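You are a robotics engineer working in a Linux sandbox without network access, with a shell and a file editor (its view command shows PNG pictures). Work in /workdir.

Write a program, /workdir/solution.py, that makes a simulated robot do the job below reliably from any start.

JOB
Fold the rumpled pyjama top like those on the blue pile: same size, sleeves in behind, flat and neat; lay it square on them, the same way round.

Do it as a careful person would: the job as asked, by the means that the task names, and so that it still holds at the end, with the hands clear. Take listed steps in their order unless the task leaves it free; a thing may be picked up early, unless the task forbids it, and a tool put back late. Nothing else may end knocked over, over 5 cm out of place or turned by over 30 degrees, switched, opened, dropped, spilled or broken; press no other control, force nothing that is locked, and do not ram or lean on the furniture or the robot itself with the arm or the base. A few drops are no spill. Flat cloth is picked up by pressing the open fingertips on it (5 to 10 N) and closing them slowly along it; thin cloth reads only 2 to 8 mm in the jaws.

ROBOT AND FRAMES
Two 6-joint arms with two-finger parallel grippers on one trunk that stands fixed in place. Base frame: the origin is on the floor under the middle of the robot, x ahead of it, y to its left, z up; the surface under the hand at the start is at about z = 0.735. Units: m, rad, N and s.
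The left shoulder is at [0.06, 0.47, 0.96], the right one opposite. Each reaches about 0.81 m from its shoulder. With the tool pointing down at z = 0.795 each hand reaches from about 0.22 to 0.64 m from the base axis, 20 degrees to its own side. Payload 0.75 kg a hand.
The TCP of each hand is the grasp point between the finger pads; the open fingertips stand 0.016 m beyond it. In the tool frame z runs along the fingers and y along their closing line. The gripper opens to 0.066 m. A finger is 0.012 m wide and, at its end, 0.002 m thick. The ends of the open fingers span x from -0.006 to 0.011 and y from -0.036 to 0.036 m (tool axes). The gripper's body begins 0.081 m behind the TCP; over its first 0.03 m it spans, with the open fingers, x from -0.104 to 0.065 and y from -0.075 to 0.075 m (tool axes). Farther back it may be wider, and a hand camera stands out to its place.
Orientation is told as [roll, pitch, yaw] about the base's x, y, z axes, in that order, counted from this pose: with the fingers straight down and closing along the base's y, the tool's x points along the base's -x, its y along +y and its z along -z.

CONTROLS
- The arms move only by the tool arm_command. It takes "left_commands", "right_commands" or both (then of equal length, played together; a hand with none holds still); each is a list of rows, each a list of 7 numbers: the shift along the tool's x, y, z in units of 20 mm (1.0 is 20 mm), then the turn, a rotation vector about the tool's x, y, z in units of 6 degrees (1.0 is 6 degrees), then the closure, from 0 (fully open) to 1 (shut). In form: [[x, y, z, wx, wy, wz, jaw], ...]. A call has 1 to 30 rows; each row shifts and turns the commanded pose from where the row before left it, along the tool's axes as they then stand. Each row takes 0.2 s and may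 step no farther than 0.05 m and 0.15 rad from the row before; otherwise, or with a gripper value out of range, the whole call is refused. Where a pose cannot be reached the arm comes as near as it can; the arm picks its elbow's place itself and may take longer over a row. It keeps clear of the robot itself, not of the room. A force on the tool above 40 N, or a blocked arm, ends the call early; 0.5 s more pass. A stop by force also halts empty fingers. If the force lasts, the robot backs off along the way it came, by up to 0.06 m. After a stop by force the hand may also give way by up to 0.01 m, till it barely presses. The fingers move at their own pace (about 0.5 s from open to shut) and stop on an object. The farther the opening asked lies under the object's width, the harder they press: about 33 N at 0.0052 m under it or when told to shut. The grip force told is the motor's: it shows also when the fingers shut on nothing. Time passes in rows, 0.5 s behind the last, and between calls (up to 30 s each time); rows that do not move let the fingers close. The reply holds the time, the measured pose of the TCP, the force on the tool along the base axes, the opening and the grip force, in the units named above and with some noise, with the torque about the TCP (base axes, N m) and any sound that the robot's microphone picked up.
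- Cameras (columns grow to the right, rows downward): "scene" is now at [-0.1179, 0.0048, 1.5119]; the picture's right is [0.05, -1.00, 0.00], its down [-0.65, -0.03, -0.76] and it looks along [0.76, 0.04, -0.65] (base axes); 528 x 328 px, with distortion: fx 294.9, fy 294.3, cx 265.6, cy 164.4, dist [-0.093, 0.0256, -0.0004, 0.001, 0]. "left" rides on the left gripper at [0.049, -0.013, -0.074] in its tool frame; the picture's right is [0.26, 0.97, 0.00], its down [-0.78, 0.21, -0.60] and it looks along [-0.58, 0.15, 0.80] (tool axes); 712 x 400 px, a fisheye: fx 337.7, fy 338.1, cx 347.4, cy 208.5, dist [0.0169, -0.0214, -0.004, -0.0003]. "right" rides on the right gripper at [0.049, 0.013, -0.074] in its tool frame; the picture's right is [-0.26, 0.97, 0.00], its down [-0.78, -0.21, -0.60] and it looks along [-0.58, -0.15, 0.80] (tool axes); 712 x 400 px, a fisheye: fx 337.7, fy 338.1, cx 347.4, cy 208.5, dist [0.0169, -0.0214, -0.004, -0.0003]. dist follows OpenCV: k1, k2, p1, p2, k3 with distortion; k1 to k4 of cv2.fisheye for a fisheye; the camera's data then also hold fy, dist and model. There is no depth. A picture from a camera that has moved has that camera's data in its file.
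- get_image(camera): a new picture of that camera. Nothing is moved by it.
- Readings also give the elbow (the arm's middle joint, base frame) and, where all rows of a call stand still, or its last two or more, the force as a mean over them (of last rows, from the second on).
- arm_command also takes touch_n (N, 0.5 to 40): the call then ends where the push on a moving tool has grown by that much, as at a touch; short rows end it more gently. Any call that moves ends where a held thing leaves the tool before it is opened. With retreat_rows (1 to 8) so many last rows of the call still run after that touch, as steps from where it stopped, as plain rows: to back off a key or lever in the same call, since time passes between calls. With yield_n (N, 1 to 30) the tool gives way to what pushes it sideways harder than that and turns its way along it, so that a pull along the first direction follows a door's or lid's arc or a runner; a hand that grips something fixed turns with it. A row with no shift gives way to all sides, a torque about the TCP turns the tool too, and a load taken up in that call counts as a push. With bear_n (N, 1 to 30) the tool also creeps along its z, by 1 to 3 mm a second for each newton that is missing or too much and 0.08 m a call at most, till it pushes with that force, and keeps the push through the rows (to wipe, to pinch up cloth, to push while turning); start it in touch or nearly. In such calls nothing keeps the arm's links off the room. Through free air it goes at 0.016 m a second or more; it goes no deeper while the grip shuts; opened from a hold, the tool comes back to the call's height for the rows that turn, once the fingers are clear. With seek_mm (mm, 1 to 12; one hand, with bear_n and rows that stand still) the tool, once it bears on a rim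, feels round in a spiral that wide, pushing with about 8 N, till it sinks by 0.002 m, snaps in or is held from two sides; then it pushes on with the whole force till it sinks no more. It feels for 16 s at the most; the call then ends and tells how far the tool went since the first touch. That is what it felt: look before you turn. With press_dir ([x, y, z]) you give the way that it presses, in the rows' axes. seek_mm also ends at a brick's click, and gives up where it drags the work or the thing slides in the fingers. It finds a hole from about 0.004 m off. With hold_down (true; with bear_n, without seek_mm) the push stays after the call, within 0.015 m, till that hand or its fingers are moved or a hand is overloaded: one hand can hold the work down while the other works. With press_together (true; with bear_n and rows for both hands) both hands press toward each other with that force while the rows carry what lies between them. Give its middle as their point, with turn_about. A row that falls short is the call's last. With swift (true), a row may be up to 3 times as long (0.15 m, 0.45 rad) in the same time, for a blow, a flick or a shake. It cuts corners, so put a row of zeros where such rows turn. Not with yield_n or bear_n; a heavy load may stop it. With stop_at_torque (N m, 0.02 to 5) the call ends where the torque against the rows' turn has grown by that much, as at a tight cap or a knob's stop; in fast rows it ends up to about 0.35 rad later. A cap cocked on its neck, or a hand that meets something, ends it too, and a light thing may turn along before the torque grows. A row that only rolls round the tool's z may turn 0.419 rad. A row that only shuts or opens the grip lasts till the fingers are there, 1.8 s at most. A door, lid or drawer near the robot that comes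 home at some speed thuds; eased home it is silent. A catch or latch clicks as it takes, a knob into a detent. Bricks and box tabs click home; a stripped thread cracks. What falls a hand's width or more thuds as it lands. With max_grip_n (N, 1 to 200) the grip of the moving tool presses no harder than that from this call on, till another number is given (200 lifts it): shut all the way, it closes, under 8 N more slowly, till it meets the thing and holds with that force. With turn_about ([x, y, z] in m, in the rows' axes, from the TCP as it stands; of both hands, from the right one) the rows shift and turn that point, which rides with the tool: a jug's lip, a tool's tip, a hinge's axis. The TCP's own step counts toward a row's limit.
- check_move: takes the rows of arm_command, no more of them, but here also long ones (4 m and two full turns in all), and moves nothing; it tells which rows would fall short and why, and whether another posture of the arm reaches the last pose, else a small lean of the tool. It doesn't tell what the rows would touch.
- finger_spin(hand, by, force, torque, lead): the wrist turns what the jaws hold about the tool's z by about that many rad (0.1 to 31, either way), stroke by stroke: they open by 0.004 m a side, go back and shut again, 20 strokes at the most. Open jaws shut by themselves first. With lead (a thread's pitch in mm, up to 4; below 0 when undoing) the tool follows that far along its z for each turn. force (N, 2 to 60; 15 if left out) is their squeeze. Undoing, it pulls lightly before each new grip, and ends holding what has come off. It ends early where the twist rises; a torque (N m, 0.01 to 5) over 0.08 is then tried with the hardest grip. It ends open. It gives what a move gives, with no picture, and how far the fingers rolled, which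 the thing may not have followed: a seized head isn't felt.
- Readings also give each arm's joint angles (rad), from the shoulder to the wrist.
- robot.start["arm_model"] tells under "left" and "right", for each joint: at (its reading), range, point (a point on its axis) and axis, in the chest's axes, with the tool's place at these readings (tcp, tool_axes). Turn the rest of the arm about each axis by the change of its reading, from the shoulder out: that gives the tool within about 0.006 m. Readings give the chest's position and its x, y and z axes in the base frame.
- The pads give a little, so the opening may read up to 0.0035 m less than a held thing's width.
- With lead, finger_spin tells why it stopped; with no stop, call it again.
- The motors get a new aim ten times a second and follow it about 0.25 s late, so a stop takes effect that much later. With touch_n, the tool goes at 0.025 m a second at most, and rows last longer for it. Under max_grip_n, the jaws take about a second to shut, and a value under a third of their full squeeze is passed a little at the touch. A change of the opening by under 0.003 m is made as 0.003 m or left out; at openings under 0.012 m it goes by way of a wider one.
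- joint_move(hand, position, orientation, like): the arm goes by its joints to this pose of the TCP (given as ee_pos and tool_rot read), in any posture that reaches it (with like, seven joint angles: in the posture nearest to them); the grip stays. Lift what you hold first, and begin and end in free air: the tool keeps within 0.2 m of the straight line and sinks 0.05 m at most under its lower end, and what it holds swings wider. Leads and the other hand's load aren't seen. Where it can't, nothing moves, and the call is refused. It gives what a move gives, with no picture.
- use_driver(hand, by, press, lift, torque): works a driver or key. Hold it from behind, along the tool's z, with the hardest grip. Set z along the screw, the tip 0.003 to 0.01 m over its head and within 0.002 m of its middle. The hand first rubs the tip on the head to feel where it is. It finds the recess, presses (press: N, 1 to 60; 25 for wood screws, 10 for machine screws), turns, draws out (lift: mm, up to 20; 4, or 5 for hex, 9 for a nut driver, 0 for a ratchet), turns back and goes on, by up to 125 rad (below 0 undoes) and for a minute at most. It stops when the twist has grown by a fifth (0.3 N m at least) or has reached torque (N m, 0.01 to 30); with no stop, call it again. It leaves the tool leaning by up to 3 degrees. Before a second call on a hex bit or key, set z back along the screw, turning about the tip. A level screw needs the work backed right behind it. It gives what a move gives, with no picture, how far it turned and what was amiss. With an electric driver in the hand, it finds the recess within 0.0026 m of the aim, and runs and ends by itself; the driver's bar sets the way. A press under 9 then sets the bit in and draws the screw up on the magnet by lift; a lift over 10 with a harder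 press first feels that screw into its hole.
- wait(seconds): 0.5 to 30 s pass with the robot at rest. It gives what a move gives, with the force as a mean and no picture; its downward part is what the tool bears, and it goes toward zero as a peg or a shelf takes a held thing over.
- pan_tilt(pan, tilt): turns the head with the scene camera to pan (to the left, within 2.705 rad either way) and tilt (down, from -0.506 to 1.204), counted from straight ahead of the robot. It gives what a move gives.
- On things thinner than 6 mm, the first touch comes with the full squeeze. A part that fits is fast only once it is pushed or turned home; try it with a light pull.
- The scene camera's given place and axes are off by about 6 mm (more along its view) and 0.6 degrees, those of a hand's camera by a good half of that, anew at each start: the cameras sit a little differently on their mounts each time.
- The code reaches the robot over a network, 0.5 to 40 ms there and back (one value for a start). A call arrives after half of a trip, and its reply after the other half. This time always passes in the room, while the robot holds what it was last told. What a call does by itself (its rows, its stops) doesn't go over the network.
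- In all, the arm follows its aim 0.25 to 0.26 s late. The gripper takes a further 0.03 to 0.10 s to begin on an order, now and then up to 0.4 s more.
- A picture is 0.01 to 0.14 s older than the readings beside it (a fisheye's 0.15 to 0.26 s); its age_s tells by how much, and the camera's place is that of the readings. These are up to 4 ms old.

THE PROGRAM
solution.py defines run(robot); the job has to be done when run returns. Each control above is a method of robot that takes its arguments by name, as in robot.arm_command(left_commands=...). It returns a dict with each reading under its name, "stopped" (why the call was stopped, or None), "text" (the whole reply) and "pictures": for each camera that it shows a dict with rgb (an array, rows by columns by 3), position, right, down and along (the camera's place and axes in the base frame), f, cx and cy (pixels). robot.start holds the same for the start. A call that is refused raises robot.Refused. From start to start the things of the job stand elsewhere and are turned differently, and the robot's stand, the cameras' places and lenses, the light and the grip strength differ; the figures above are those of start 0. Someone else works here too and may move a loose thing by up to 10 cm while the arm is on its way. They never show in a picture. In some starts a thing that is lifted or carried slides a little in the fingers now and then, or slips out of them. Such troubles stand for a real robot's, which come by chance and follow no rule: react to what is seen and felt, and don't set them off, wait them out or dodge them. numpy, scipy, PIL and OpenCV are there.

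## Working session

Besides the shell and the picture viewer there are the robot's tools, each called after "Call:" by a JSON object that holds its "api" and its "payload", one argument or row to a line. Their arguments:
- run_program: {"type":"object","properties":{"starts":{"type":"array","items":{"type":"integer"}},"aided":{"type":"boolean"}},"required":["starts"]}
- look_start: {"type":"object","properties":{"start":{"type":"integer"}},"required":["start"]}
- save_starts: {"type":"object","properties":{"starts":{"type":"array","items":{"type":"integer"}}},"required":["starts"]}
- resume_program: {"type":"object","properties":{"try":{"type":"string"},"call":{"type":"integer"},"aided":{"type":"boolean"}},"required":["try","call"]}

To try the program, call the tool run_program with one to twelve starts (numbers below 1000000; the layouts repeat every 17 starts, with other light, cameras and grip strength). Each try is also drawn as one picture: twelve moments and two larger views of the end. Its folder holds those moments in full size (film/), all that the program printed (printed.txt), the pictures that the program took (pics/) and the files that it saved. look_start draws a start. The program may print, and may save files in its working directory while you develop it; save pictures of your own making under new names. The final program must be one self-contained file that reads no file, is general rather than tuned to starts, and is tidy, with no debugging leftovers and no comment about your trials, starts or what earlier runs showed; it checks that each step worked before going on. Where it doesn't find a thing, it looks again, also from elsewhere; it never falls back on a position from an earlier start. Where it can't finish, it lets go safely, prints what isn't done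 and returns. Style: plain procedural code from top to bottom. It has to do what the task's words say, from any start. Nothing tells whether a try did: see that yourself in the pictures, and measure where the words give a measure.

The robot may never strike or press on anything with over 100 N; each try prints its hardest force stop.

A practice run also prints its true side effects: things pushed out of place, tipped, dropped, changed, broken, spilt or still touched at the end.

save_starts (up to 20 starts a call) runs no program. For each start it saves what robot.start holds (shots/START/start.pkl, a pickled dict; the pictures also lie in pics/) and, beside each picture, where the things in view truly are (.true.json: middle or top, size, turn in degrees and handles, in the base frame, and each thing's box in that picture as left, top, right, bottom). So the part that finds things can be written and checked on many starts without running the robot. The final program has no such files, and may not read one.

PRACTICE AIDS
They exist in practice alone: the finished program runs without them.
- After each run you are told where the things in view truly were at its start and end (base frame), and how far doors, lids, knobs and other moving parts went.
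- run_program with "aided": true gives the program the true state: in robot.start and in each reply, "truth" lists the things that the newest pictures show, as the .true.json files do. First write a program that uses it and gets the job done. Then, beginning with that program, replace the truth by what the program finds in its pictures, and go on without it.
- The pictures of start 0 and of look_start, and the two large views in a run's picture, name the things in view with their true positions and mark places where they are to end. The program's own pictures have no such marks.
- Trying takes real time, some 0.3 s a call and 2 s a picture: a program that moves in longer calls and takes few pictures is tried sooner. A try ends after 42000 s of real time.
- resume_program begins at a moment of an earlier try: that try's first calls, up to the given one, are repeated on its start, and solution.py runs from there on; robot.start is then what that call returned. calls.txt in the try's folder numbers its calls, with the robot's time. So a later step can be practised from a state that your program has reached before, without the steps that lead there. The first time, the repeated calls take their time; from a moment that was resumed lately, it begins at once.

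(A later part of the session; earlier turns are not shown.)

```bash
cd /workdir/dev; cat p1_core.py; cat p2_table.py
```

```text
"""Spread a rumpled pyjama top, fold it like those on the pile and lay it on them."""
import cv2
import numpy as np
from scipy import ndimage, optimize
from scipy.spatial.transform import Rotation

HANDS = ("left", "right")
SIDE = {"left": 1.0, "right": -1.0}
OTHER = {"left": "right", "right": "left"}
SHOULDER = {"left": np.array([0.06, 0.47, 0.96]), "right": np.array([0.06, -0.47, 0.96])}
TOOL_DOWN = np.diag([-1.0, 1.0, -1.0])
UP = np.array([0.0, 0.0, 1.0])
FINGERTIP = np.array([0.0025, 0.0, 0.016])      # between the ends of the fingers, in the tool's axes
TOOL_LENGTH = 0.2       # wrist to TCP
ARM_LENGTH = 0.606      # shoulder to wrist
LEAST_BEND = 0.244      # half of what the elbow is kept bent
LEAST_RISE = 0.2        # of the upper arm
TCP_REACH = 0.765
MOST_ROLL = 2.88        # of the last joint
CHEST_FRONT = 0.25      # the hands have to stay ahead of this
FULL_OPENING = 0.066
TABLE_Z = 0.735

CELL = 0.002            # the map of the table: rows run along x, columns along y
MAP_X = np.arange(0.16, 0.92, CELL)
MAP_Y = np.arange(-0.50, 0.66, CELL)
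MAP_XY = np.stack(np.meshgrid(MAP_X, MAP_Y, indexing="ij"), axis=-1)

state = {}


# ---------------------------------------------------------------- geometry

def unit(v):
    return np.asarray(v, float) / (np.linalg.norm(v) + 1e-12)


def heading(v):
    return np.arctan2(v[1], v[0])


def direction(angle):
    return np.array([np.cos(angle), np.sin(angle)])


def wrap(angle):
    return (angle + np.pi) % (2 * np.pi) - np.pi


def at(xy, z):
    return np.array([xy[0], xy[1], z])


def arm_heading(hand, point):
    return heading(np.asarray(point)[:2] - SHOULDER[hand][:2])


def tool_axes(hand, point, angles):
    """The tool's axes from its outward tilt, sideways lean and twist, all counted from the arm's own plane."""
    tilt, lean, twist = angles
    turn = Rotation.from_euler("z", arm_heading(hand, point)) * Rotation.from_euler("YXZ", [-tilt, lean, twist])
    return turn.as_matrix() @ TOOL_DOWN


def tool_angles(hand, point, axes):
    turn = Rotation.from_euler("z", -arm_heading(hand, point)) * Rotation.from_matrix(axes @ TOOL_DOWN)
    return turn.as_euler("YXZ") * [-1, 1, 1]


def posture(hand, point, tilt, lean):
    """How much farther out the wrist could go, and how far it bends down from the forearm."""
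    offset = point - SHOULDER[hand]
    out = np.hypot(np.hypot(offset[0], offset[1]) - TOOL_LENGTH * np.sin(tilt) * np.cos(lean), TOOL_LENGTH * np.sin(lean))
    rise = offset[2] + TOOL_LENGTH * np.cos(tilt) * np.cos(lean)
    stretch, slope = np.hypot(out, rise), np.arctan2(rise, out)
    forearm = slope - np.arccos(np.minimum(stretch / ARM_LENGTH, 1.0))
    return ARM_LENGTH * np.cos(np.maximum(LEAST_BEND, LEAST_RISE - slope)) - stretch, forearm + np.pi / 2 - tilt


def possible_tilts(hand, point, lean):
    """The tilts at which neither the elbow nor the wrist is nearly straight."""
    tilts = np.arange(-0.9, 2.3, 0.002)
    spare, bend = posture(hand, point, tilts, lean)
    return tilts[(spare >= 0) & (np.hypot(bend, lean) >= 0.25) & (bend >= 0) & (bend <= 2.1)]


def within_reach(hand, point, angles):
    """The nearest pose that the arm takes with ease and without winding up its wrist."""
    offset = point - SHOULDER[hand]
    for reach in np.arange(TCP_REACH, 0.7, -0.002):
        point = SHOULDER[hand] + offset * min(1.0, reach / np.linalg.norm(offset))
        if len(possible_tilts(hand, point, 0.0)):
            break
    for lean in np.linspace(angles[1], 0.0, 41):
        tilts = possible_tilts(hand, point, lean)
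        if len(tilts):
            break
    tilt = np.clip(angles[0], tilts[0], tilts[-1]) if len(tilts) else angles[0]
    bend = posture(hand, point, tilt, lean)[1]
    wound = np.arctan2(np.sin(lean) * np.cos(bend), np.sin(bend)) + lean / 2
    return point, np.array([tilt, lean, np.clip(angles[2], -MOST_ROLL - wound, MOST_ROLL - wound)])


def tilted(tilt):
    return np.array([tilt, 0.0, 0.0])


def leaning(hand, point, yaw, lean):
    """The angles of a tool that is turned by yaw and whose fingers then lean along a level vector, by its length."""
    turn = Rotation.from_rotvec([lean[1], -lean[0], 0.0]) * Rotation.from_euler("z", yaw)
    return tool_angles(hand, point, turn.as_matrix() @ TOOL_DOWN)


# ---------------------------------------------------------------- motion

def measured(hand):
    reading = state["reading"]
    turn = Rotation.from_euler("xyz", reading[hand + "_tool_rot"]).as_matrix()
    return np.array(reading[hand + "_ee_pos"]), turn @ TOOL_DOWN


def aim_as_measured(hand):
    point, axes = measured(hand)
    state["aim"][hand] = (point, tool_angles(hand, point, axes))


def place(hand):
    return state["aim"][hand][0]


def angles_of(hand):
    return state["aim"][hand][1]


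def holding(hand, thickness=0.0006):
    return state["jaw"][hand] == 1.0 and thickness < state["reading"][hand + "_width"] < 0.025


def closure(opening):
    return 1.0 - opening / FULL_OPENING


def arm_angles(hand, point, angles):
    """How steeply the upper arm rises, and how much more steeply the forearm does."""
    wrist = point - TOOL_LENGTH * tool_axes(hand, point, angles)[:, 2] - SHOULDER[hand]
    half_bend = np.arccos(min(np.linalg.norm(wrist) / ARM_LENGTH, 1.0))
    return np.array([np.arctan2(wrist[2], np.hypot(wrist[0], wrist[1])) + half_bend, -2 * half_bend])


def with_lead(hand, point, angles):
    """The pose to command for this one: the shoulder and the elbow sag, and lag by their friction the way they turn."""
    axes, (upper, bend), ways = tool_axes(hand, point, angles), arm_angles(hand, point, angles), state["ways"][hand]
    ahead = at(direction(arm_heading(hand, point - TOOL_LENGTH * axes[:, 2])), 0.0)
    out = ARM_LENGTH / 2 * (np.cos(upper) + np.cos(upper + bend))
    elbow = SHOULDER[hand] + ARM_LENGTH / 2 * (np.cos(upper) * ahead + np.sin(upper) * UP)
    for joint, lead in ((elbow, 0.007 + 0.01 * ways[1]), (SHOULDER[hand], 0.058 * out - 0.007 + (0.012 + 0.022 * out) * ways[0])):
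        turn = Rotation.from_rotvec(lead * np.cross(ahead, UP)).as_matrix()
        point, axes = joint + turn @ (point - joint), turn @ axes
    return point, axes


def rows_for(paths, pressing):
    """The rows that take the hands through their paths; a step that the lead makes too long is split."""
    rows = {hand: [] for hand in paths}
    for waypoints in zip(*paths.values()):
        steps = {}
        for hand, (point, angles, jaw) in zip(paths, waypoints):
            start, axes = with_lead(hand, *state["aim"][hand])
            if not pressing:
                turning = arm_angles(hand, point, angles) - arm_angles(hand, *state["aim"][hand])
                state["ways"][hand] = np.clip(state["ways"][hand] + turning / 0.003, -1, 1)
            state["aim"][hand], state["jaw"][hand] = (point, angles), jaw
            end, end_axes = with_lead(hand, point, angles)
            steps[hand] = axes.T @ (end - start), Rotation.from_matrix(axes.T @ end_axes).as_rotvec()
        parts = 1 + int(max(max(np.linalg.norm(shift) / 0.0499, np.linalg.norm(turn) / 0.149) for shift, turn in steps.values()))
        for hand, (shift, turn) in steps.items():
            for part in range(parts):
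                row = np.hstack([Rotation.from_rotvec(-turn * part / parts).apply(shift) / 0.02, turn / np.radians(6)]) / parts
                rows[hand].append(row.tolist() + [float(state["jaw"][hand])])
    return rows


def play(paths, **options):
    """Run through the (point, angles, closure) of the hands' paths, a row for each; True if all were run."""
    rows = rows_for(paths, "bear_n" in options)
    for first in range(0, max(map(len, rows.values())), 30):
        commands = {hand + "_commands": rows[hand][first:first + 30] for hand in paths}
        reply = state["reading"] = state["robot"].arm_command(**commands, **options)
        if reply["stopped"] or "out of reach" in reply["text"]:
            for hand in paths:
                aim_as_measured(hand)
                state["ways"][hand] = np.full(2, -0.8)      # no lead: the commanded pose is now the measured one
            return False
    if "bear_n" in options:
        for hand in paths:
            state["aim"][hand] = (at(place(hand), measured(hand)[0][2]), angles_of(hand))
    return True


def follow(*legs, step=0.047, rest=0, **options):
    """Move through waypoints; each leg maps a hand to (point, angles) or (point, angles, closure)."""
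    hands = [hand for hand in HANDS if any(hand in leg for leg in legs)]
    last = {hand: np.hstack([*state["aim"][hand], state["jaw"][hand]]) for hand in hands}
    paths = {hand: [] for hand in hands}
    for leg in legs:
        fine, effort = {}, np.zeros(60)
        for hand in hands:
            goal = last[hand].copy()
            if hand in leg:
                goal[:4 + len(leg[hand])] = np.hstack(leg[hand])
            fine[hand] = np.linspace(last[hand], goal, 61)
            for row in fine[hand][1:]:
                row[:3], row[3:6] = within_reach(hand, row[:3], row[3:6])
            turns = Rotation.from_matrix([tool_axes(hand, row[:3], row[3:6]) for row in fine[hand]])
            effort = np.max([effort, np.linalg.norm(np.diff(fine[hand][:, :3], axis=0), axis=1) / step,
                             (turns[:-1].inv() * turns[1:]).magnitude() / 0.135], axis=0)
            last[hand] = fine[hand][-1]
        effort = np.append(0.0, np.cumsum(effort + 1e-6))
        for mark in np.linspace(0, effort[-1], int(np.ceil(effort[-1])) + 1)[1:]:
            for hand in hands:
                row = np.array([np.interp(mark, effort, column) for column in fine[hand].T])
                paths[hand].append((row[:3], row[3:6], float(np.clip(row[6], 0, 1))))
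    return play({hand: path + path[-1:] * rest for hand, path in paths.items()}, **options)


def take_bearings(hands):
    """Count the next moves from where the hands have really come to rest."""
    for hand in hands:
        state["aim"][hand] = (measured(hand)[0], angles_of(hand))


def settle(hands):
    """Move on by what the hands still lack of their aims."""
    goals = {hand: state["aim"][hand] for hand in hands}
    take_bearings(hands)
    if max(np.linalg.norm(place(hand) - goals[hand][0]) for hand in hands) > 0.004:
        follow(goals)


def rise(hands, height):
    """Go up; a stop on the way is only the joints' friction, so go on after it."""
    goals = {hand: (place(hand) + height * UP, angles_of(hand)) for hand in hands}
    if not follow(goals):
        follow(goals)


def set_jaws(hands, *closures, **options):
    """One row for each closure, with the hands standing still."""
    return play({hand: [(*state["aim"][hand], jaw) for jaw in closures] for hand in hands}, **options)


def parked(hand):
    return np.array([0.24, SIDE[hand] * 0.50, 1.03]), tilted(0.3), 0.0


def park(hands=HANDS):
    for _ in range(3):
        if all(np.linalg.norm(place(hand) - parked(hand)[0]) < 0.04 for hand in hands):
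            return
        follow({hand: parked(hand) for hand in hands}, rest=1)
        for hand in hands:
            aim_as_measured(hand)


def turn_head(pan, tilt):
    if state.get("head") != (pan, tilt):
        state["reading"] = state["robot"].pan_tilt(pan=pan, tilt=tilt)
        state["head"] = (pan, tilt)


# ---------------------------------------------------------------- pictures

def picture(camera):
    pic = dict(state["robot"].get_image(camera=camera)["pictures"][camera])
    pic["camera"] = camera
    if camera == "scene":
        pic["given"] = dict(pic)
        pic = remounted(pic, state["mount"])
    return pic


def remounted(pic, error):
    """The picture with its camera turned and shifted on its mount."""
    axes = camera_axes(pic["given"])
    right, down, along = Rotation.from_rotvec(error[:3]).as_matrix() @ axes
    return dict(pic, right=right, down=down, along=along, position=pic["given"]["position"] + error[3:] @ axes)


def add_sighting(pic, seen, found):
    """Correct the scene camera's mount with a point that it saw at one place and a hand found at another."""
    state["sightings"].append((pic, project(pic, seen), found))

    def misfit(error):
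        pixels = [(project(remounted(view, error), point) - pixel) / 1.5 for view, pixel, point in state["sightings"]]
        return np.hstack([*pixels, error[:3] / 0.012, error[3:] / 0.007])
    state["mount"] = optimize.least_squares(misfit, state["mount"], loss="soft_l1", x_scale=0.01).x


def camera_axes(pic):
    return np.stack([pic["right"], pic["down"], pic["along"]])


def project(pic, points):
    """Pixels (column, row) of points in the base frame."""
    local = (np.asarray(points, float) - pic["position"]) @ camera_axes(pic).T
    x, y, z = local[..., 0], local[..., 1], local[..., 2]
    k = pic["dist"]
    if pic["model"] == "fisheye":
        radius = np.hypot(x, y) + 1e-9
        angle = np.minimum(np.arctan2(radius, z), 1.4)
        scale = angle * (1 + k[0] * angle ** 2 + k[1] * angle ** 4 + k[2] * angle ** 6 + k[3] * angle ** 8) / radius
        u, v = x * scale, y * scale
    else:
        x, y = x / np.maximum(z, 1e-3), y / np.maximum(z, 1e-3)
        r2 = np.minimum(x * x + y * y, 2.0)
        scale = 1 + k[0] * r2 + k[1] * r2 ** 2 + k[4] * r2 ** 3
        u = x * scale + 2 * k[2] * x * y + k[3] * (r2 + 2 * x * x)
        v = y * scale + k[2] * (r2 + 2 * y * y) + 2 * k[3] * x * y
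    return np.stack([pic["f"] * u + pic["cx"], pic["fy"] * v + pic["cy"]], axis=-1)


def sample(pic, image, points, outside=0.0):
    """The image's values at the pixels of an array of points."""
    pixels = project(pic, points).astype(np.float32)
    shape = pixels.shape[:-1]
    pixels = pixels.reshape(shape[0], -1, 2)
    values = cv2.remap(image.astype(np.float32), pixels[..., 0], pixels[..., 1], cv2.INTER_LINEAR,
                       borderValue=outside)
    return values.reshape(shape + image.shape[2:])


def map_points(z):
    return np.dstack([MAP_XY, np.full(MAP_XY.shape[:2], z)])


def hues(pic):
    """Blue against red and against green, as logarithms, and the brightness."""
    rgb = cv2.GaussianBlur(pic["rgb"].astype(np.float32), (0, 0), 0.7 if pic["camera"] == "scene" else 1.3) + 4
    return np.log(rgb[..., 2] / rgb[..., 0]), np.log(rgb[..., 2] / rgb[..., 1]), rgb.mean(axis=2)


def learn_table_colour(pic):
    """Each camera has its own colour cast; the bare table serves as its grey card."""
    values = sample(pic, np.dstack(hues(pic)), map_points(TABLE_Z)[80:280:3, 130:500:3]).reshape(-1, 3)
    values = values[values[:, 2] > 0.6 * np.percentile(values[:, 2], 90)]
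    warm = values[values[:, 0] < np.percentile(values[:, 0], 20) + 0.12]
    state["cast"][pic["camera"]] = np.median(warm[:, :2], axis=0)


def blueness(pic):
    """About 0 on the table, the wall and the mat, 0.5 on the cloth's outline and 1 on the cloth."""
    red, green, _ = hues(pic)
    cast = state["cast"][pic["camera"]]
    return np.minimum((red - cast[0]) / 0.92, (green - cast[1] - 0.05) / 0.43)


def lit_pixels(pic):
    """All but the robot's own black parts and deep shade."""
    light = hues(pic)[2]
    return ndimage.binary_erosion(light > 0.28 * np.percentile(light, 90), iterations=1 if pic["camera"] == "scene" else 4)


def cloth_pixels(pic):
    blue = blueness(pic)
    sure = ndimage.binary_opening(blue > 0.68, np.ones((2, 2)))
    shaded = ndimage.binary_opening(blue > 0.46, np.ones((3, 3)))
    return ndimage.binary_dilation(sure, iterations=25, mask=shaded)


def largest(mask):
    labels, count = ndimage.label(mask)
    return labels == 1 + np.argmax(np.bincount(labels.ravel())[1:]) if count else mask


# ---------------------------------------------------------------- the table and the pile

PILE_SIZE = np.array([0.229, 0.189])    # along and across a folded top
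SEEN_SIZE = np.array([0.212, 0.177])    # the same between the edges that the camera makes out
NECKLINE = 0.012                        # from the tips of the collar to the mean of that edge
OUTLINE_STEPS = np.outer([0.06, 0.075, 0.06, 0.075], np.linspace(-1, 1, 7))
PILE_TOP = TABLE_Z + 0.042
THICKNESS = 0.013                       # of the freshly folded top


def pile_top():
    return PILE_TOP + THICKNESS * state["stacked"]


def table_picture(pan=0.1):
    turn_head(pan, 0.85)
    return picture("scene")


def cloth_map(pic, z):
    """Where the plane at height z looks blue, prints and creases included."""
    points = map_points(z)
    blue = sample(pic, blueness(pic), points)
    sure = ndimage.binary_opening(blue > 0.72, np.ones((3, 3))) & (MAP_XY[..., 0] > state.get("edge", 0.0) - 0.03)
    mask = ndimage.binary_dilation(sure, iterations=6, mask=blue > 0.52)
    holes, count = ndimage.label(ndimage.binary_fill_holes(mask) & ~mask)
    small = np.bincount(holes.ravel()) < 0.007 / CELL ** 2
    return mask | (small[holes] & (holes > 0)), blue


def print_map(mask, blue):
    """The pale print within the cloth."""
    return ndimage.binary_erosion(mask, iterations=5) & (blue < 0.62)


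def find_front_edge(pic):
    red, _, light = (sample(pic, layer, map_points(TABLE_Z))[:, 140:330] for layer in hues(pic))
    bare = (np.abs(red - state["cast"]["scene"][0]) < 0.2) & (light > 0.5 * np.median(light))
    return MAP_X[np.argmax(bare.mean(axis=1) > 0.5)]


def box_coordinates(centre, angle, points=MAP_XY):
    offset = points - centre
    return offset @ direction(angle), offset @ direction(angle + np.pi / 2)


def beyond_folded_top(along, across):
    return np.maximum(np.abs(along) - PILE_SIZE[0] / 2, np.abs(across) - PILE_SIZE[1] / 2)


def find_pile(pic, near=None):
    """Middle of the pile's top and the heading of its collar: a blue rectangle with the print on one half."""
    mask, blue = cloth_map(pic, pile_top())
    layers = [layer[::2, ::2].astype(np.float32) for layer in (mask, print_map(mask, blue))]
    grid = np.stack(np.meshgrid(*[np.arange(-45, 46) * 2 * CELL] * 2, indexing="ij"), axis=-1)
    best = (-np.inf,)
    angles, allowed = np.radians(np.arange(0, 360, 5)), 1.0
    if near:
        angles = near["angle"] + np.radians(np.arange(-30, 31, 1.5))
        allowed = np.linalg.norm(MAP_XY[::2, ::2] - near["centre"], axis=-1) < 0.12
    for angle in angles:
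        along, across = box_coordinates(0.0, angle, grid)
        outside = beyond_folded_top(along, across)
        rim, band = (outside < 0) & (outside > -0.025), (outside > 0.008) & (outside < 0.03)
        spot = np.abs(along + 0.05) + np.abs(across) < 0.05
        kernels = rim / rim.sum() - band / band.sum(), spot / spot.sum()
        score = allowed * sum(cv2.filter2D(layer, -1, kernel.astype(np.float32), borderType=cv2.BORDER_CONSTANT)
                              for layer, kernel in zip(layers, kernels))
        row, column = np.unravel_index(score.argmax(), score.shape)
        best = max(best, (score.max(), MAP_X[2 * row], MAP_Y[2 * column], wrap(angle)))
    return {"score": best[0], "centre": np.array(best[1:3]), "angle": best[3]}


def way_out(mask, inner, angle):
    """How far it is from a spot on the cloth to its outline, along a heading."""
    along, across = box_coordinates(inner, angle, MAP_XY[mask])
    return np.median([np.max(along[np.abs(across - way) < 0.003], initial=-0.1) for way in np.linspace(-0.012, 0.012, 5)])


def outline_of(pic, box, top):
    """How far the pile and what lies on it reach from the box's middle lines: toward the collar, left, back and right."""
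    mask = cloth_map(pic, top - 0.004)[0] & cloth_map(pic, TABLE_Z + 0.012)[0]
    labels, _ = ndimage.label(ndimage.binary_opening(mask, np.ones((3, 3))))
    mask = mask & (labels == labels.flat[np.linalg.norm(MAP_XY - box["centre"], axis=-1).argmin()])
    return np.array([[way_out(mask, box["centre"] + step * direction(angle + np.pi / 2), angle) for step in steps]
                     for angle, steps in zip(box["angle"] + np.arange(4) * np.pi / 2, OUTLINE_STEPS)])


def fitted_to_outline(pic, pile):
    """The pile's place taken from its edges, where these are all in view."""
    for _ in range(2):
        reach = outline_of(pic, pile, pile_top())
        ahead, left, back, right = reach.mean(axis=1)
        size = np.array([ahead + back + NECKLINE, left + right])
        if (np.abs(size - SEEN_SIZE) > 0.03).any():
            break
        turn = np.mean([np.polyfit(steps, side, 1)[0] for steps, side in zip(OUTLINE_STEPS[1:], reach[1:])])
        shift = (ahead + NECKLINE - back) * direction(pile["angle"]) + (left - right) * direction(pile["angle"] + np.pi / 2)
        pile = dict(pile, centre=pile["centre"] + shift / 2, angle=pile["angle"] - turn, size=size)
    return pile


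def pile_shadow(pic, pile, z, margin):
    """The part of the plane at height z that the pile hides from the camera."""
    hidden = np.zeros(MAP_XY.shape[:2], bool)
    eye = pic["position"]
    for level in np.linspace(TABLE_Z, pile_top(), 4):
        seen = eye[:2] + (MAP_XY - eye[:2]) * (eye[2] - level) / (eye[2] - z)
        hidden |= beyond_folded_top(*box_coordinates(pile["centre"], pile["angle"], seen)) < margin
    return hidden


def find_right_limit(pic):
    """The left end of the small things that stand to the right: they differ sharply from their surroundings."""
    light = np.clip(sample(pic, hues(pic)[2], map_points(TABLE_Z)), 0, 255).astype(np.uint8)
    around = cv2.medianBlur(light, 21).astype(float)
    busy = ndimage.uniform_filter((np.abs(light - around) > 0.2 * around).astype(float), 7) > 0.3
    busy &= ~ndimage.binary_dilation(cloth_map(pic, TABLE_Z)[0], iterations=12)
    busy &= (np.abs(MAP_XY[..., 0] - state["edge"] - 0.22) < 0.2) & (MAP_XY[..., 1] < 0)
    return max(MAP_XY[busy][:, 1], default=MAP_Y[0])


def locate_pile(pic):
    """Look for the pile near its last place, then anywhere; True if it was found."""
    for near in (state["pile"], None):
        pile = find_pile(pic, near)
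        note('pile', pile)
        if pile["score"] > (0.6 if state["stacked"] else 0.8):
            state["pile"] = fitted_to_outline(pic, pile)
            note('fine', state["pile"])
            return True
    return False


def view_of(pic, thickness=0.004):
    """The outline of the loose top in a picture of the table, and its print; None if it doesn't show."""
    z = TABLE_Z + 0.001 + thickness / 2
    mask, blue = cloth_map(pic, TABLE_Z + thickness)
    mask &= cloth_map(pic, TABLE_Z + 0.002)[0]
    hidden = pile_shadow(pic, state["pile"], z, 0.012)
    mask = largest(ndimage.binary_opening(mask & ~hidden, np.ones((3, 3))))
    if mask.sum() * CELL ** 2 < 0.008:
        return None
    return {"pic": pic, "mask": mask, "print": print_map(mask, blue), "hidden": hidden, "z": z}


def second_look(view):
    """A new picture from where the view was taken, to be laid over it."""
    return dict(view["pic"], rgb=picture("scene")["rgb"])


def right_end(pile):
    return pile["centre"][1] - PILE_SIZE / 2 @ np.abs(direction(np.pi / 2 - pile["angle"]))


def survey(thickness=0.004):
    """With the hands out of the way, find the pile, the free lane beside it and the loose top."""
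    park()
    for pan in (0.1, 0.4, -0.2):
        pic = table_picture(pan)
        first = remounted(state.setdefault("first_picture", pic), state["mount"])
        state["edge"] = max(find_front_edge(first), CHEST_FRONT)
        view = (locate_pile(pic) or state["pile"]) and view_of(pic, thickness)
        if view:
            state["lane"] = (find_right_limit(first), right_end(state["pile"]))
            return view
    return None
```

```bash
cd /workdir/dev; cat p2_zfit.py; cat p3_air.py; cat p4_pinch.py
```

```text
# ---------------------------------------------------------------- the shape of the top

LENGTH, BODY, FOLD_LINE = 0.42, 0.155, 0.087      # BODY and FOLD_LINE are counted from the middle
COLLAR_RIGHT = -np.pi / 2
NEAR, FAR = -1, 1       # the sides of a top whose collar points to the right
PRINT_SPOT = (0.0, -0.152)
# One half of the outline, as (to the left, toward the collar) from the nape, with the name of the stretch before it.
OPEN_SHAPE = [((0.0, 0.0), ""), ((0.03, 0.002), "neck"), ((0.05, 0.012), "neck"), ((0.065, 0.0), "neck"),
              ((0.145, -0.036), "shoulder"), ((0.245, -0.098), "sleeve"), ((0.193, -0.178), "sleeve"),
              ((BODY, -0.165), "sleeve"), ((BODY, -LENGTH), "side"), ((0.0, -LENGTH), "hem")]
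STRIP_SHAPE = OPEN_SHAPE[:4] + [((FOLD_LINE, -0.014), "shoulder"), ((FOLD_LINE, -LENGTH), "side"), ((0.0, -LENGTH), "hem")]


def on_top(fit, points):
    """Table positions of points given as (to the left, toward the collar) from the nape."""
    axes = np.stack([direction(fit["angle"] + np.pi / 2), direction(fit["angle"])])
    return fit["nape"] + (np.asarray(points) * fit["scale"]) @ axes


def in_top(fit, points):
    along, across = box_coordinates(fit["nape"], fit["angle"], points)
    return np.stack([across, along], axis=-1) / fit["scale"]


def lookup(layer, points):
    cells = (np.asarray(points) - MAP_XY[0, 0]) / CELL
    return ndimage.map_coordinates(np.asarray(layer, float), np.moveaxis(cells, -1, 0), order=1, mode="nearest")


def depth_in(mask):
    """The distance from the outline: above 0 inside, below 0 outside."""
    return CELL * ndimage.gaussian_filter(ndimage.distance_transform_edt(mask) - ndimage.distance_transform_edt(~mask), 1)


def half_shape(side, folded):
    return STRIP_SHAPE if side in folded else OPEN_SHAPE


def outline_samples(folded):
    """Points along the outline of a top with these sides folded in, their outward normals and their (name, side)."""
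    points, normals, names = [], [], []
    for side in (1, -1):
        shape = half_shape(side, folded)
        for (start, _), (end, name) in zip(shape, shape[1:]):
            edge = np.subtract(end, start)
            count = int(np.ceil(np.linalg.norm(edge) / 0.008))
            for share in (np.arange(count) + 0.5) / count:
                points.append((start + share * edge) * [side, 1])
                normals.append(unit([-edge[1], edge[0]]) * [side, 1])
                names.append((name, side))
    return np.array(points), np.array(normals), names


def rough_fits(mask, folded, angles):
    """The best place of the shape for each angle, as (score, angle, nape)."""
    polygon = [(side * a, b + 0.2) for side in (1, -1) for (a, b), _ in half_shape(side, folded)[::side]]
    image, step = mask[::2, ::2].astype(np.float32), 2 * CELL
    for angle in angles:
        corners = on_top({"nape": 0.0, "angle": angle, "scale": 1.0}, polygon) / step + 75
        inside = cv2.fillPoly(np.zeros((151, 151), np.uint8), [np.round(corners[:, ::-1]).astype(np.int32)], 1)
        depth = ndimage.distance_transform_edt(inside) - ndimage.distance_transform_edt(1 - inside)
        kernel = np.clip(depth / 2, -1, 1) * np.clip(2 - np.abs(depth) / 3, 0, 1) + 0.3 * inside
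        score = cv2.filter2D(image, -1, kernel.astype(np.float32), borderType=cv2.BORDER_CONSTANT)
        row, column = np.unravel_index(score.argmax(), score.shape)
        yield score.max(), angle, MAP_XY[2 * row, 2 * column] + 0.2 * direction(angle)


def fit_top(mask, folded, near_angle, leeway=0.53):
    """Where the top lies, and for each (name, side) how much of that stretch of its outline shows."""
    angles = near_angle + np.arange(-leeway, leeway, 0.088)
    depth = depth_in(mask)
    points, normals, names = outline_samples(folded)

    def as_fit(values):
        return {"nape": values[:2], "angle": values[2], "scale": 1 + [0.02, 0.06] * np.tanh(values[3:])}

    def showing(values, tolerance):
        inner, rim, outer = (lookup(depth, on_top(as_fit(values), points + way * normals)) for way in (-0.008, 0, 0.008))
        return (np.abs(rim) < tolerance) & (inner - outer > 0.009)

    fits = []
    for _, angle, nape in sorted(rough_fits(mask, folded, angles), key=lambda fit: -fit[0])[:6]:
        values = np.array([*nape, angle, 0.0, 0.0])
        for tolerance in (0.02, 0.012, 0.008):
            rim = points[showing(values, tolerance)]
            values = optimize.least_squares(
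                lambda v: np.hstack([lookup(depth, on_top(as_fit(v), rim)) / 0.004, 2 * v[3:]]),
                values, loss="soft_l1", x_scale=[0.01, 0.01, 0.05, 1, 1], max_nfev=15).x
        shown = showing(values, np.array([0.022 if name == "side" else 0.013 for name, _ in names]))
        parts = {part: np.mean([seen for seen, name in zip(shown, names) if name == part]) for part in set(names)}
        fits.append(dict(as_fit(values), score=showing(values, 0.008).mean(), shows=parts, folded=folded))
    return max(fits, key=lambda fit: fit["score"])


def collar_middle(mask, fit):
    """How far to the left of the fitted nape the collar lies: its two tips stand out from the outline."""
    def reach(across):
        points = np.stack(np.meshgrid(across, np.arange(-0.04, 0.04, 0.001), indexing="ij"), axis=-1)
        return 0.001 * lookup(mask, on_top(fit, points)).sum(axis=1)
    ways = np.arange(-0.045, 0.046, 0.001)
    score = sum(np.clip(reach(ways + tip) - reach(ways + tip + beside), -0.01, 0.01)
                for tip in (-0.051, 0.051) for beside in (-0.02, -0.01, 0.01, 0.02))
    return ways[ndimage.gaussian_filter(score, 2).argmax()]


def beside_collar(mask, fit):
    """How far the cloth reaches from the middle of the collar to the near side and to the far side."""
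    spot = on_top(fit, (collar_middle(mask, fit), -0.06))
    return [way_out(mask, spot, fit["angle"] + side * np.pi / 2) for side in (NEAR, FAR)]


def tip_of(mask, way):
    """The cloth's farthest point in a direction, and the middle of the cloth around that point."""
    cloth = MAP_XY[mask]
    tip = cloth[np.argmax(cloth @ way)]
    return tip, cloth[np.linalg.norm(cloth - tip, axis=1) < 0.045].mean(axis=0)


def face_up(view, fit):
    near = np.linalg.norm(in_top(fit, MAP_XY[view["print"]]) - PRINT_SPOT, axis=1) < 0.05
    return near.sum() * CELL ** 2 > 0.0001


# ---------------------------------------------------------------- shaking out the heap

REACHING = tilted(1.25)
DIAGONAL = 0.495        # from a cuff to the opposite corner of the hem


def hang_pose(hand, z):
    return np.array([0.4, 0.05 if hand == "left" else -0.1, z]), tilted(1.4)


def ready_pose(hand, z):
    return np.array([0.38, SIDE[hand] * 0.16, z]), tilted(1.1), 0.0


def grab(hand, spot, z):
    """Shut the fingers on loose cloth with their tips at this height and lift it a little; True if they hold it."""
    point = at(spot, z + FINGERTIP[2])
    angles = within_reach(hand, point + 0.05 * UP, tilted(0.0))[1]
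    follow({hand: (point + 0.13 * UP, angles)}, {hand: (point + 0.03 * UP, angles)}, {hand: (point, angles)})
    set_jaws([hand], 0.35, 0.7, 1.0)
    rise([hand], 0.15)
    if not holding(hand):
        set_jaws([hand], 0.0)
    return holding(hand)


def pick_heap():
    """Take a shallow hold in the middle of whatever lies there; the hand that has it, or None."""
    for height in (0.027, 0.01, 0.001):
        view = survey(0.006 + height)
        if view is None:
            continue
        depth = ndimage.distance_transform_edt(view["mask"])
        spot = MAP_XY[np.unravel_index(depth.argmax(), depth.shape)]
        hand = "left" if np.linalg.norm(spot - SHOULDER["left"][:2]) < 0.7 or spot[1] > 0 else "right"
        if grab(hand, spot, TABLE_Z + height):
            return hand
    return None


def before_pile(pic, points, margin):
    """Which points the camera sees with the pile behind them."""
    eye, pile = pic["position"], state["pile"]
    behind = eye[:2] + (points - eye)[..., :2] * (eye[2] - PILE_TOP) / np.maximum(eye[2] - points[..., 2:], 0.001)
    return beyond_folded_top(*box_coordinates(pile["centre"], pile["angle"], behind)) < margin


def lowest_in_scene(holder):
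    """Roughly where the lower end of what hangs from the hand is; None if nothing shows."""
    turn_head(0.0, 0.52)
    pic = picture("scene")
    drop, aside = np.meshgrid(np.arange(0, 0.66, 0.002), np.arange(-0.14, 0.14, 0.002), indexing="ij")
    grid = measured(holder)[0] + np.dstack([np.zeros(drop.shape), aside, -drop])
    blue = ndimage.binary_closing(sample(pic, cloth_pixels(pic), grid) > 0.5, iterations=4)
    labels, _ = ndimage.label(blue & ~before_pile(pic, grid, 0.06))
    upper = labels[20:80]
    if not upper.any():
        return None
    cloth = labels == np.bincount(upper[upper > 0]).argmax()
    last = np.flatnonzero(cloth.any(axis=1))[-1]
    return at(grid[last - 3:last + 1][cloth[last - 3:last + 1]].mean(axis=0), grid[last, 0, 2])


def lowest_from_hand(hand, tip, back, under, width, height):
    """Point the fingers at the tip, or so far under it; the camera's place, and the lowest cloth in a window there."""
    point = tip
    for _ in range(3):
        point = tip - under * UP - back * tool_axes(hand, *within_reach(hand, point, REACHING))[:, 2]
    follow({hand: (at(point, max(point[2], 0.86)), REACHING, 0.0)}, rest=1)
    pic = picture(hand)
    up, across = np.meshgrid(np.arange(-height, height, 0.001), np.arange(-width, width, 0.001), indexing="ij")
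    grid = tip + up[..., None] * UP + across[..., None] * np.cross(UP, unit((tip - pic["position"]) * [1, 1, 0]))
    red, green, light = hues(pic)
    red, green = red - state["cast"][hand][0], green - state["cast"][hand][1]
    blue = ndimage.binary_opening((red > 0.42) & (green > 0.36 * red) & (light > 11), np.ones((5, 5)))
    labels, _ = ndimage.label((sample(pic, blue, grid) > 0.5) & ~before_pile(pic, grid, 0.13))
    cloth = (np.bincount(labels.ravel()) > 60)[labels] & (labels > 0)
    if not cloth.any():
        return pic["position"], None
    first = np.argmax(cloth.any(axis=1))
    low = cloth & (up < up[first, 0] + 0.012)
    labels, _ = ndimage.label(low)
    end = grid[labels == labels[first].max()]
    return pic["position"], at(end.mean(axis=0), grid[first, 0, 2])


def find_lowest(holder):
    """The lowest tip of what hangs from the holder, as the free hand sees it from above, from below and from close by."""
    hand, tip = OTHER[holder], lowest_in_scene(holder)
    if tip is None or not holding(holder):
        return None
    for _ in range(4):
        upper, seen = lowest_from_hand(hand, tip, 0.13, -0.005, 0.13, 0.1)
        level, tip = tip[2], tip + 0.1 * UP if seen is None else seen
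        if abs(tip[2] - level) < 0.025:
            break
    else:
        return None
    lower, seen = lowest_from_hand(hand, tip, 0.1, 0.06, 0.035, 0.055)
    if seen is not None:
        share = np.linalg.lstsq(np.column_stack([tip - upper, lower - seen]), lower - upper, rcond=None)[0][0]
        tip = upper + np.clip(share, 0.6, 1.55) * (tip - upper)
    seen = lowest_from_hand(hand, tip, 0.05, 0.01, 0.025, 0.03)[1]
    return tip if seen is None else seen


def hands_apart():
    return np.linalg.norm(measured("left")[0] - measured("right")[0])


def take_lowest(holder):
    """With the free hand, take the lowest tip of what hangs from the holder; the length between them, or None."""
    hand = OTHER[holder]
    for depth, beyond in ((0.024, -0.006), (0.03, -0.02), (0.036, 0.006)):
        state["reading"] = state["robot"].wait(seconds=1.0)
        tip = find_lowest(holder)
        if tip is None:
            return None
        grip = tip + depth * UP + beyond * measured(hand)[1][:, 2]
        take_bearings([hand])
        follow({hand: (grip - (depth + 0.016) * UP, REACHING)}, {hand: (grip, REACHING)}, step=0.03)
        settle([hand])
        set_jaws([hand], 1.0)
        if holding(hand):
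            return hands_apart()
        follow({hand: (grip - 0.05 * UP, REACHING, 0.0)}, {hand: ready_pose(hand, grip[2] - 0.03)})
    return None


def abreast(x, y, z, gap, tilt):
    """Both hands side by side, gap apart."""
    return {hand: (np.array([x, y + SIDE[hand] * gap / 2, z]), tilted(tilt)) for hand in HANDS}


def hand_over(giver, length):
    """Let go with one hand, so that the cloth swings down clear of the other and then hangs from it."""
    taker = OTHER[giver]
    follow(abreast(0.43, 0.0, 1.3, 0.85 * length, 1.3))
    set_jaws([giver], 0.0)
    follow({giver: (place(giver) + [-0.04, SIDE[giver] * 0.08, 0.0], angles_of(giver))},
           {giver: ready_pose(giver, 1.08), taker: hang_pose(taker, 1.5)})
    return taker


def let_go(hands=HANDS, back=0.0):
    """Open the hands, draw the fingers back along their length and rise."""
    set_jaws(hands, 0.5)
    if back:
        follow({hand: (place(hand) - back * measured(hand)[1][:, 2], angles_of(hand)) for hand in hands}, step=0.025)
    rise(hands, 0.09 - back)


def put_down():
    """Lower whatever the hands hold onto the free part of the table and let go."""
    holders = [hand for hand in HANDS if holding(hand)]
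    if holders:
        poses = abreast(state["edge"] + 0.2, np.mean(state["lane"]), TABLE_Z + 0.1,
                        min(hands_apart(), 0.3) * (len(holders) - 1), 0.5)
        follow({hand: (at(pose[0], max(place(hand)[2], 1.28)), tilted(1.0)) if hand in holders else parked(hand)
                for hand, pose in poses.items()}, {hand: poses[hand] for hand in holders})
        set_jaws(holders, 0.0)
        rise(holders, 0.12)


def hanging_widths():
    """How wide the top is a little below the hands that stretch it, and farther down."""
    pic, middle = table_picture(), (measured("left")[0] + measured("right")[0]) / 2
    drop, aside = np.meshgrid([0.11, 0.2], np.arange(-0.25, 0.25, 0.002), indexing="ij")
    lines = middle + np.dstack([np.full(drop.shape, 0.02), aside, -drop])
    widths = 0.002 * sample(pic, ndimage.binary_fill_holes(cloth_pixels(pic)), lines).sum(axis=1)
    note('hanging', *widths)
    return widths


def shake_out():
    """Hang the top from its lowest tips in turn till it hangs wide between two far ends; their distance, or None."""
    holder = pick_heap()
    if holder is None:
        return None
    follow({holder: hang_pose(holder, 1.4), OTHER[holder]: ready_pose(OTHER[holder], 1.12)})
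    for turn in range(4):
        length = take_lowest(holder)
        if length is None:
            break
        if length > 0.36 and turn:
            gap = min(length + 0.06, DIAGONAL)
            follow(abreast(0.5, -0.04, 1.22, gap, 1.2), rest=2)
            if hanging_widths()[1] > 0.08:
                return gap
        holder = hand_over(holder, length)
    put_down()
    return None


# ---------------------------------------------------------------- pinching cloth off the table

WIGGLE = 0.0012         # a row that only shuts the grip would wait for the fingers
PRESS_DRIFT = 0.003     # the soft arm gives way outward when it presses
APART = 0.18            # the lean that makes room for two hands close together
TWO_LAYERS, BOTH_HALVES = 0.0022, 0.0048    # the least that these read in the jaws, pinched into a ridge


def tip_pose(hand, spot, height, yaw, lean):
    """The pose that puts the fingertips at this height over the spot, leaning more than asked if it has to."""
    tips, lean = at(spot, TABLE_Z + height), np.array(lean, float)
    point = tips + FINGERTIP[2] * UP
    while (unit(lean) @ direction(arm_heading(hand, tips)) > 0.65 and np.linalg.norm(lean) < 0.8 + 2 * height
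           and posture(hand, point, *leaning(hand, tips, yaw, lean)[:2])[0] < 0):
        lean += 0.02 * unit(lean)
    angles = within_reach(hand, point, leaning(hand, tips, yaw, lean))[1]
    return tips - tool_axes(hand, tips, angles) @ FINGERTIP, angles


def plan_grip(hand, spot, closing, opening, leeway, facing=None, dip=0.0):
    """The most upright grip that closes along a heading, the fingertip on that side lower by the angle `dip`; or None."""
    point, radial = at(spot, TABLE_Z + 0.035), arm_heading(hand, spot)
    facing, least = (radial, 0.0) if facing is None else (facing, APART)
    grips = []
    for miss in np.linspace(-leeway, leeway, 11):
        yaw, out = facing + wrap(2 * (closing + miss + np.pi / 2 - facing)) / 2, direction(closing + miss)
        for pitch in np.arange(least, 0.81, 0.02) if np.cos(yaw - radial) > 0 else -np.arange(least, 0.55, 0.02):
            lean = pitch * direction(yaw) - dip * out
            angles = leaning(hand, point, yaw, lean)
            if posture(hand, point, *angles[:2])[0] > 0.008 and abs(angles[2]) < MOST_ROLL:
                grips.append({"spot": np.array(spot), "yaw": yaw, "lean": lean, "out": out, "dip": dip,
                              "opening": opening, "cost": pitch ** 2 + miss ** 2})
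                break
    return min(grips, key=lambda grip: grip["cost"], default=None)


def plan_edge_grip(hand, inner, out, opening, leeway, facing=None, dip=0.0):
    """A grip with one fingertip on the inner spot and the other beyond the cloth's edge, toward the heading `out`."""
    grip = plan_grip(hand, inner + opening / 2 * direction(out), out, opening, leeway, facing, dip)
    return grip and dict(grip, spot=inner + opening / 2 * grip["out"], inner=inner)


def grip_pose(hand, grip, height, shift=0.0):
    return tip_pose(hand, grip["spot"] + shift, height, grip["yaw"], grip["lean"])


def find_again(pic, view, spot, expected=(0.0, 0.0), span=35):
    """How far from its place in the view a picture shows the cloth around a spot (within span mm of the expected)."""
    wide = np.stack(np.meshgrid(*[np.arange(-85 - span, 86 + span) * 0.001] * 2, indexing="ij"), axis=-1)
    near = wide[span:-span, span:-span]
    points = np.dstack([spot + expected + near, np.full(near.shape[:2], view["z"])])
    blue = sample(pic, blueness(pic), points)
    usable = (sample(pic, lit_pixels(pic), points) > 0.9) & (points[..., 0] > state["edge"] + 0.01)
    usable &= lookup(ndimage.binary_dilation(view["hidden"], iterations=8), points[..., :2]) < 0.5
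    seen = usable * ((blue > 0.6) * 1.0 - (blue < 0.25)) * np.exp(-(near ** 2).sum(axis=-1) / 0.08 ** 2)
    known = np.clip(lookup(depth_in(view["mask"]), spot + wide) / 0.004, -1, 1)
    shifts = wide[85:-85, 85:-85]
    score = cv2.matchTemplate(known.astype(np.float32), seen.astype(np.float32), cv2.TM_CCORR)
    score -= 300 * ((shifts / (0.001 * span)) ** 2).sum(axis=-1)
    best = np.unravel_index(score.argmax(), score.shape)
    return expected - shifts[best] if score[best] > 0.75 * np.abs(seen).sum() else None


def hover(grips, view):
    """Bring the hands over their spots and correct these with the hands' own cameras; False if the cloth has moved."""
    follow({hand: (*grip_pose(hand, grip, 0.13), closure(grip["opening"])) for hand, grip in grips.items()},
           {hand: grip_pose(hand, grip, 0.045) for hand, grip in grips.items()}, rest=1)
    offsets = {hand: find_again(picture(hand), view, grip["spot"]) for hand, grip in grips.items()}
    if any(offset is None for offset in offsets.values()):
        return False
    steep = [hand for hand, grip in grips.items() if np.linalg.norm(grip["lean"]) < 0.38]      # a shallow view counts for less
    for hand, grip in grips.items():
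        grip["offset"] = offsets[hand] if hand in steep else 0.3 * offsets[hand] + 0.6 * sum(offsets[other] for other in steep)
        add_sighting(view["pic"], at(grip["spot"], view["z"]), at(grip["spot"] + grip["offset"], view["z"]))
        grip["spot"] = grip["spot"] + grip["offset"]
    take_bearings(grips)
    return True


def closing_pose(hand, grip, z, share):
    """The pose with this share of the opening left. To scoop, the inner fingertip stays and the outer one runs along the table."""
    scoop, half = grip.get("scoop", 0.0), grip["opening"] / 2
    dip = grip["dip"] + scoop * (1 - share)
    shift = -PRESS_DRIFT * direction(arm_heading(hand, grip["spot"])) - (scoop > 0) * (1 - share) * half * grip["out"]
    height = z - TABLE_Z - half * (grip["dip"] - share * dip)
    return tip_pose(hand, grip["spot"] + shift, height, grip["yaw"], grip["lean"] - (dip - grip["dip"]) * grip["out"])


def scooping(grips):
    return any("scoop" in grip for grip in grips.values())


def set_down(grips, z):
    """Set the open fingertips down on cloth at height z."""
    follow(*[{hand: (*closing_pose(hand, grip, z + height, 1.0), closure(grip["opening"])) for hand, grip in grips.items()}
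             for height in (0.028, -0.001)], step=0.016)


def press_and_close(grips, z):
    """Press the fingertips on the cloth and close them slowly."""
    steps, force = (9, 5.0) if scooping(grips) else (6, 7.0)
    paths = {hand: [] for hand in grips}
    for row, share in enumerate([1.0] * 4 + [*np.linspace(1, 0.3 * 6 / steps, steps), 0.0]):
        for hand, grip in grips.items():
            point, angles = closing_pose(hand, grip, z - 0.001, share)
            paths[hand].append((point + WIGGLE * measured(hand)[1][:, 0] * (share < 1 and row % 2), angles, closure(share * grip["opening"])))
    down = unit(sum(-measured(hand)[1][2] for hand in grips))
    if not play(paths, bear_n=force, press_dir=[float(v) for v in down]):
        if state["reading"]["stopped"] and len(grips) > 1:
            follow({hand: (place(hand) + 0.01 * UP, angles_of(hand), closure(grip["opening"])) for hand, grip in grips.items()})
        else:
            set_jaws(grips, 1.0)


def pinch(grips, view, wanted=TWO_LAYERS, needed=0.0006):
    """Pinch the cloth, once more where less than wanted is caught; let go and rise if it is still less than needed."""
    if None not in grips.values() and hover(grips, view):
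        set_down(grips, view["z"])
        for some in [{hand: grip} for hand, grip in grips.items()] if scooping(grips) else [grips]:
            press_and_close(some, view["z"])
        for hand, grip in grips.items():
            if not holding(hand, wanted):
                follow({hand: (place(hand) + 0.003 * UP, angles_of(hand), min(state["jaw"][hand], closure(0.015)))})
                if "inward" in grip:
                    grip.update(spot=grip["spot"] + grip["inward"], inner=grip["inner"] + grip["inward"])
                set_down({hand: grip}, view["z"])
                press_and_close({hand: grip}, view["z"])
        if all(holding(hand, needed) for hand in grips):
            for hand, grip in grips.items():
                grip["spot"] = (measured(hand)[0] + measured(hand)[1] @ FINGERTIP)[:2]
            return True
    let_go(grips)
    return False


def wipe_off(ways, length):
    """Open the leading finger away from the held ends and draw the other over them, which lays them out; then rise."""
    def pose(hand, ahead, up, opening):
        point, angles = within_reach(hand, place(hand) + at(ahead * ways[hand], up), angles_of(hand))
        slope = abs(tool_axes(hand, point, angles)[2, 1])
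        return point + slope * (opening - 0.02) / 2 * UP, angles, closure(opening)
    follow(*[{hand: pose(hand, *step) for hand in ways}
             for step in ((0.002, 0.0, 0.02), (0.004, 0.0, 0.022), (0.026, 0.002, 0.05), (length, 0.012, 0.05))], step=0.014)
    rise(ways, 0.08)
```

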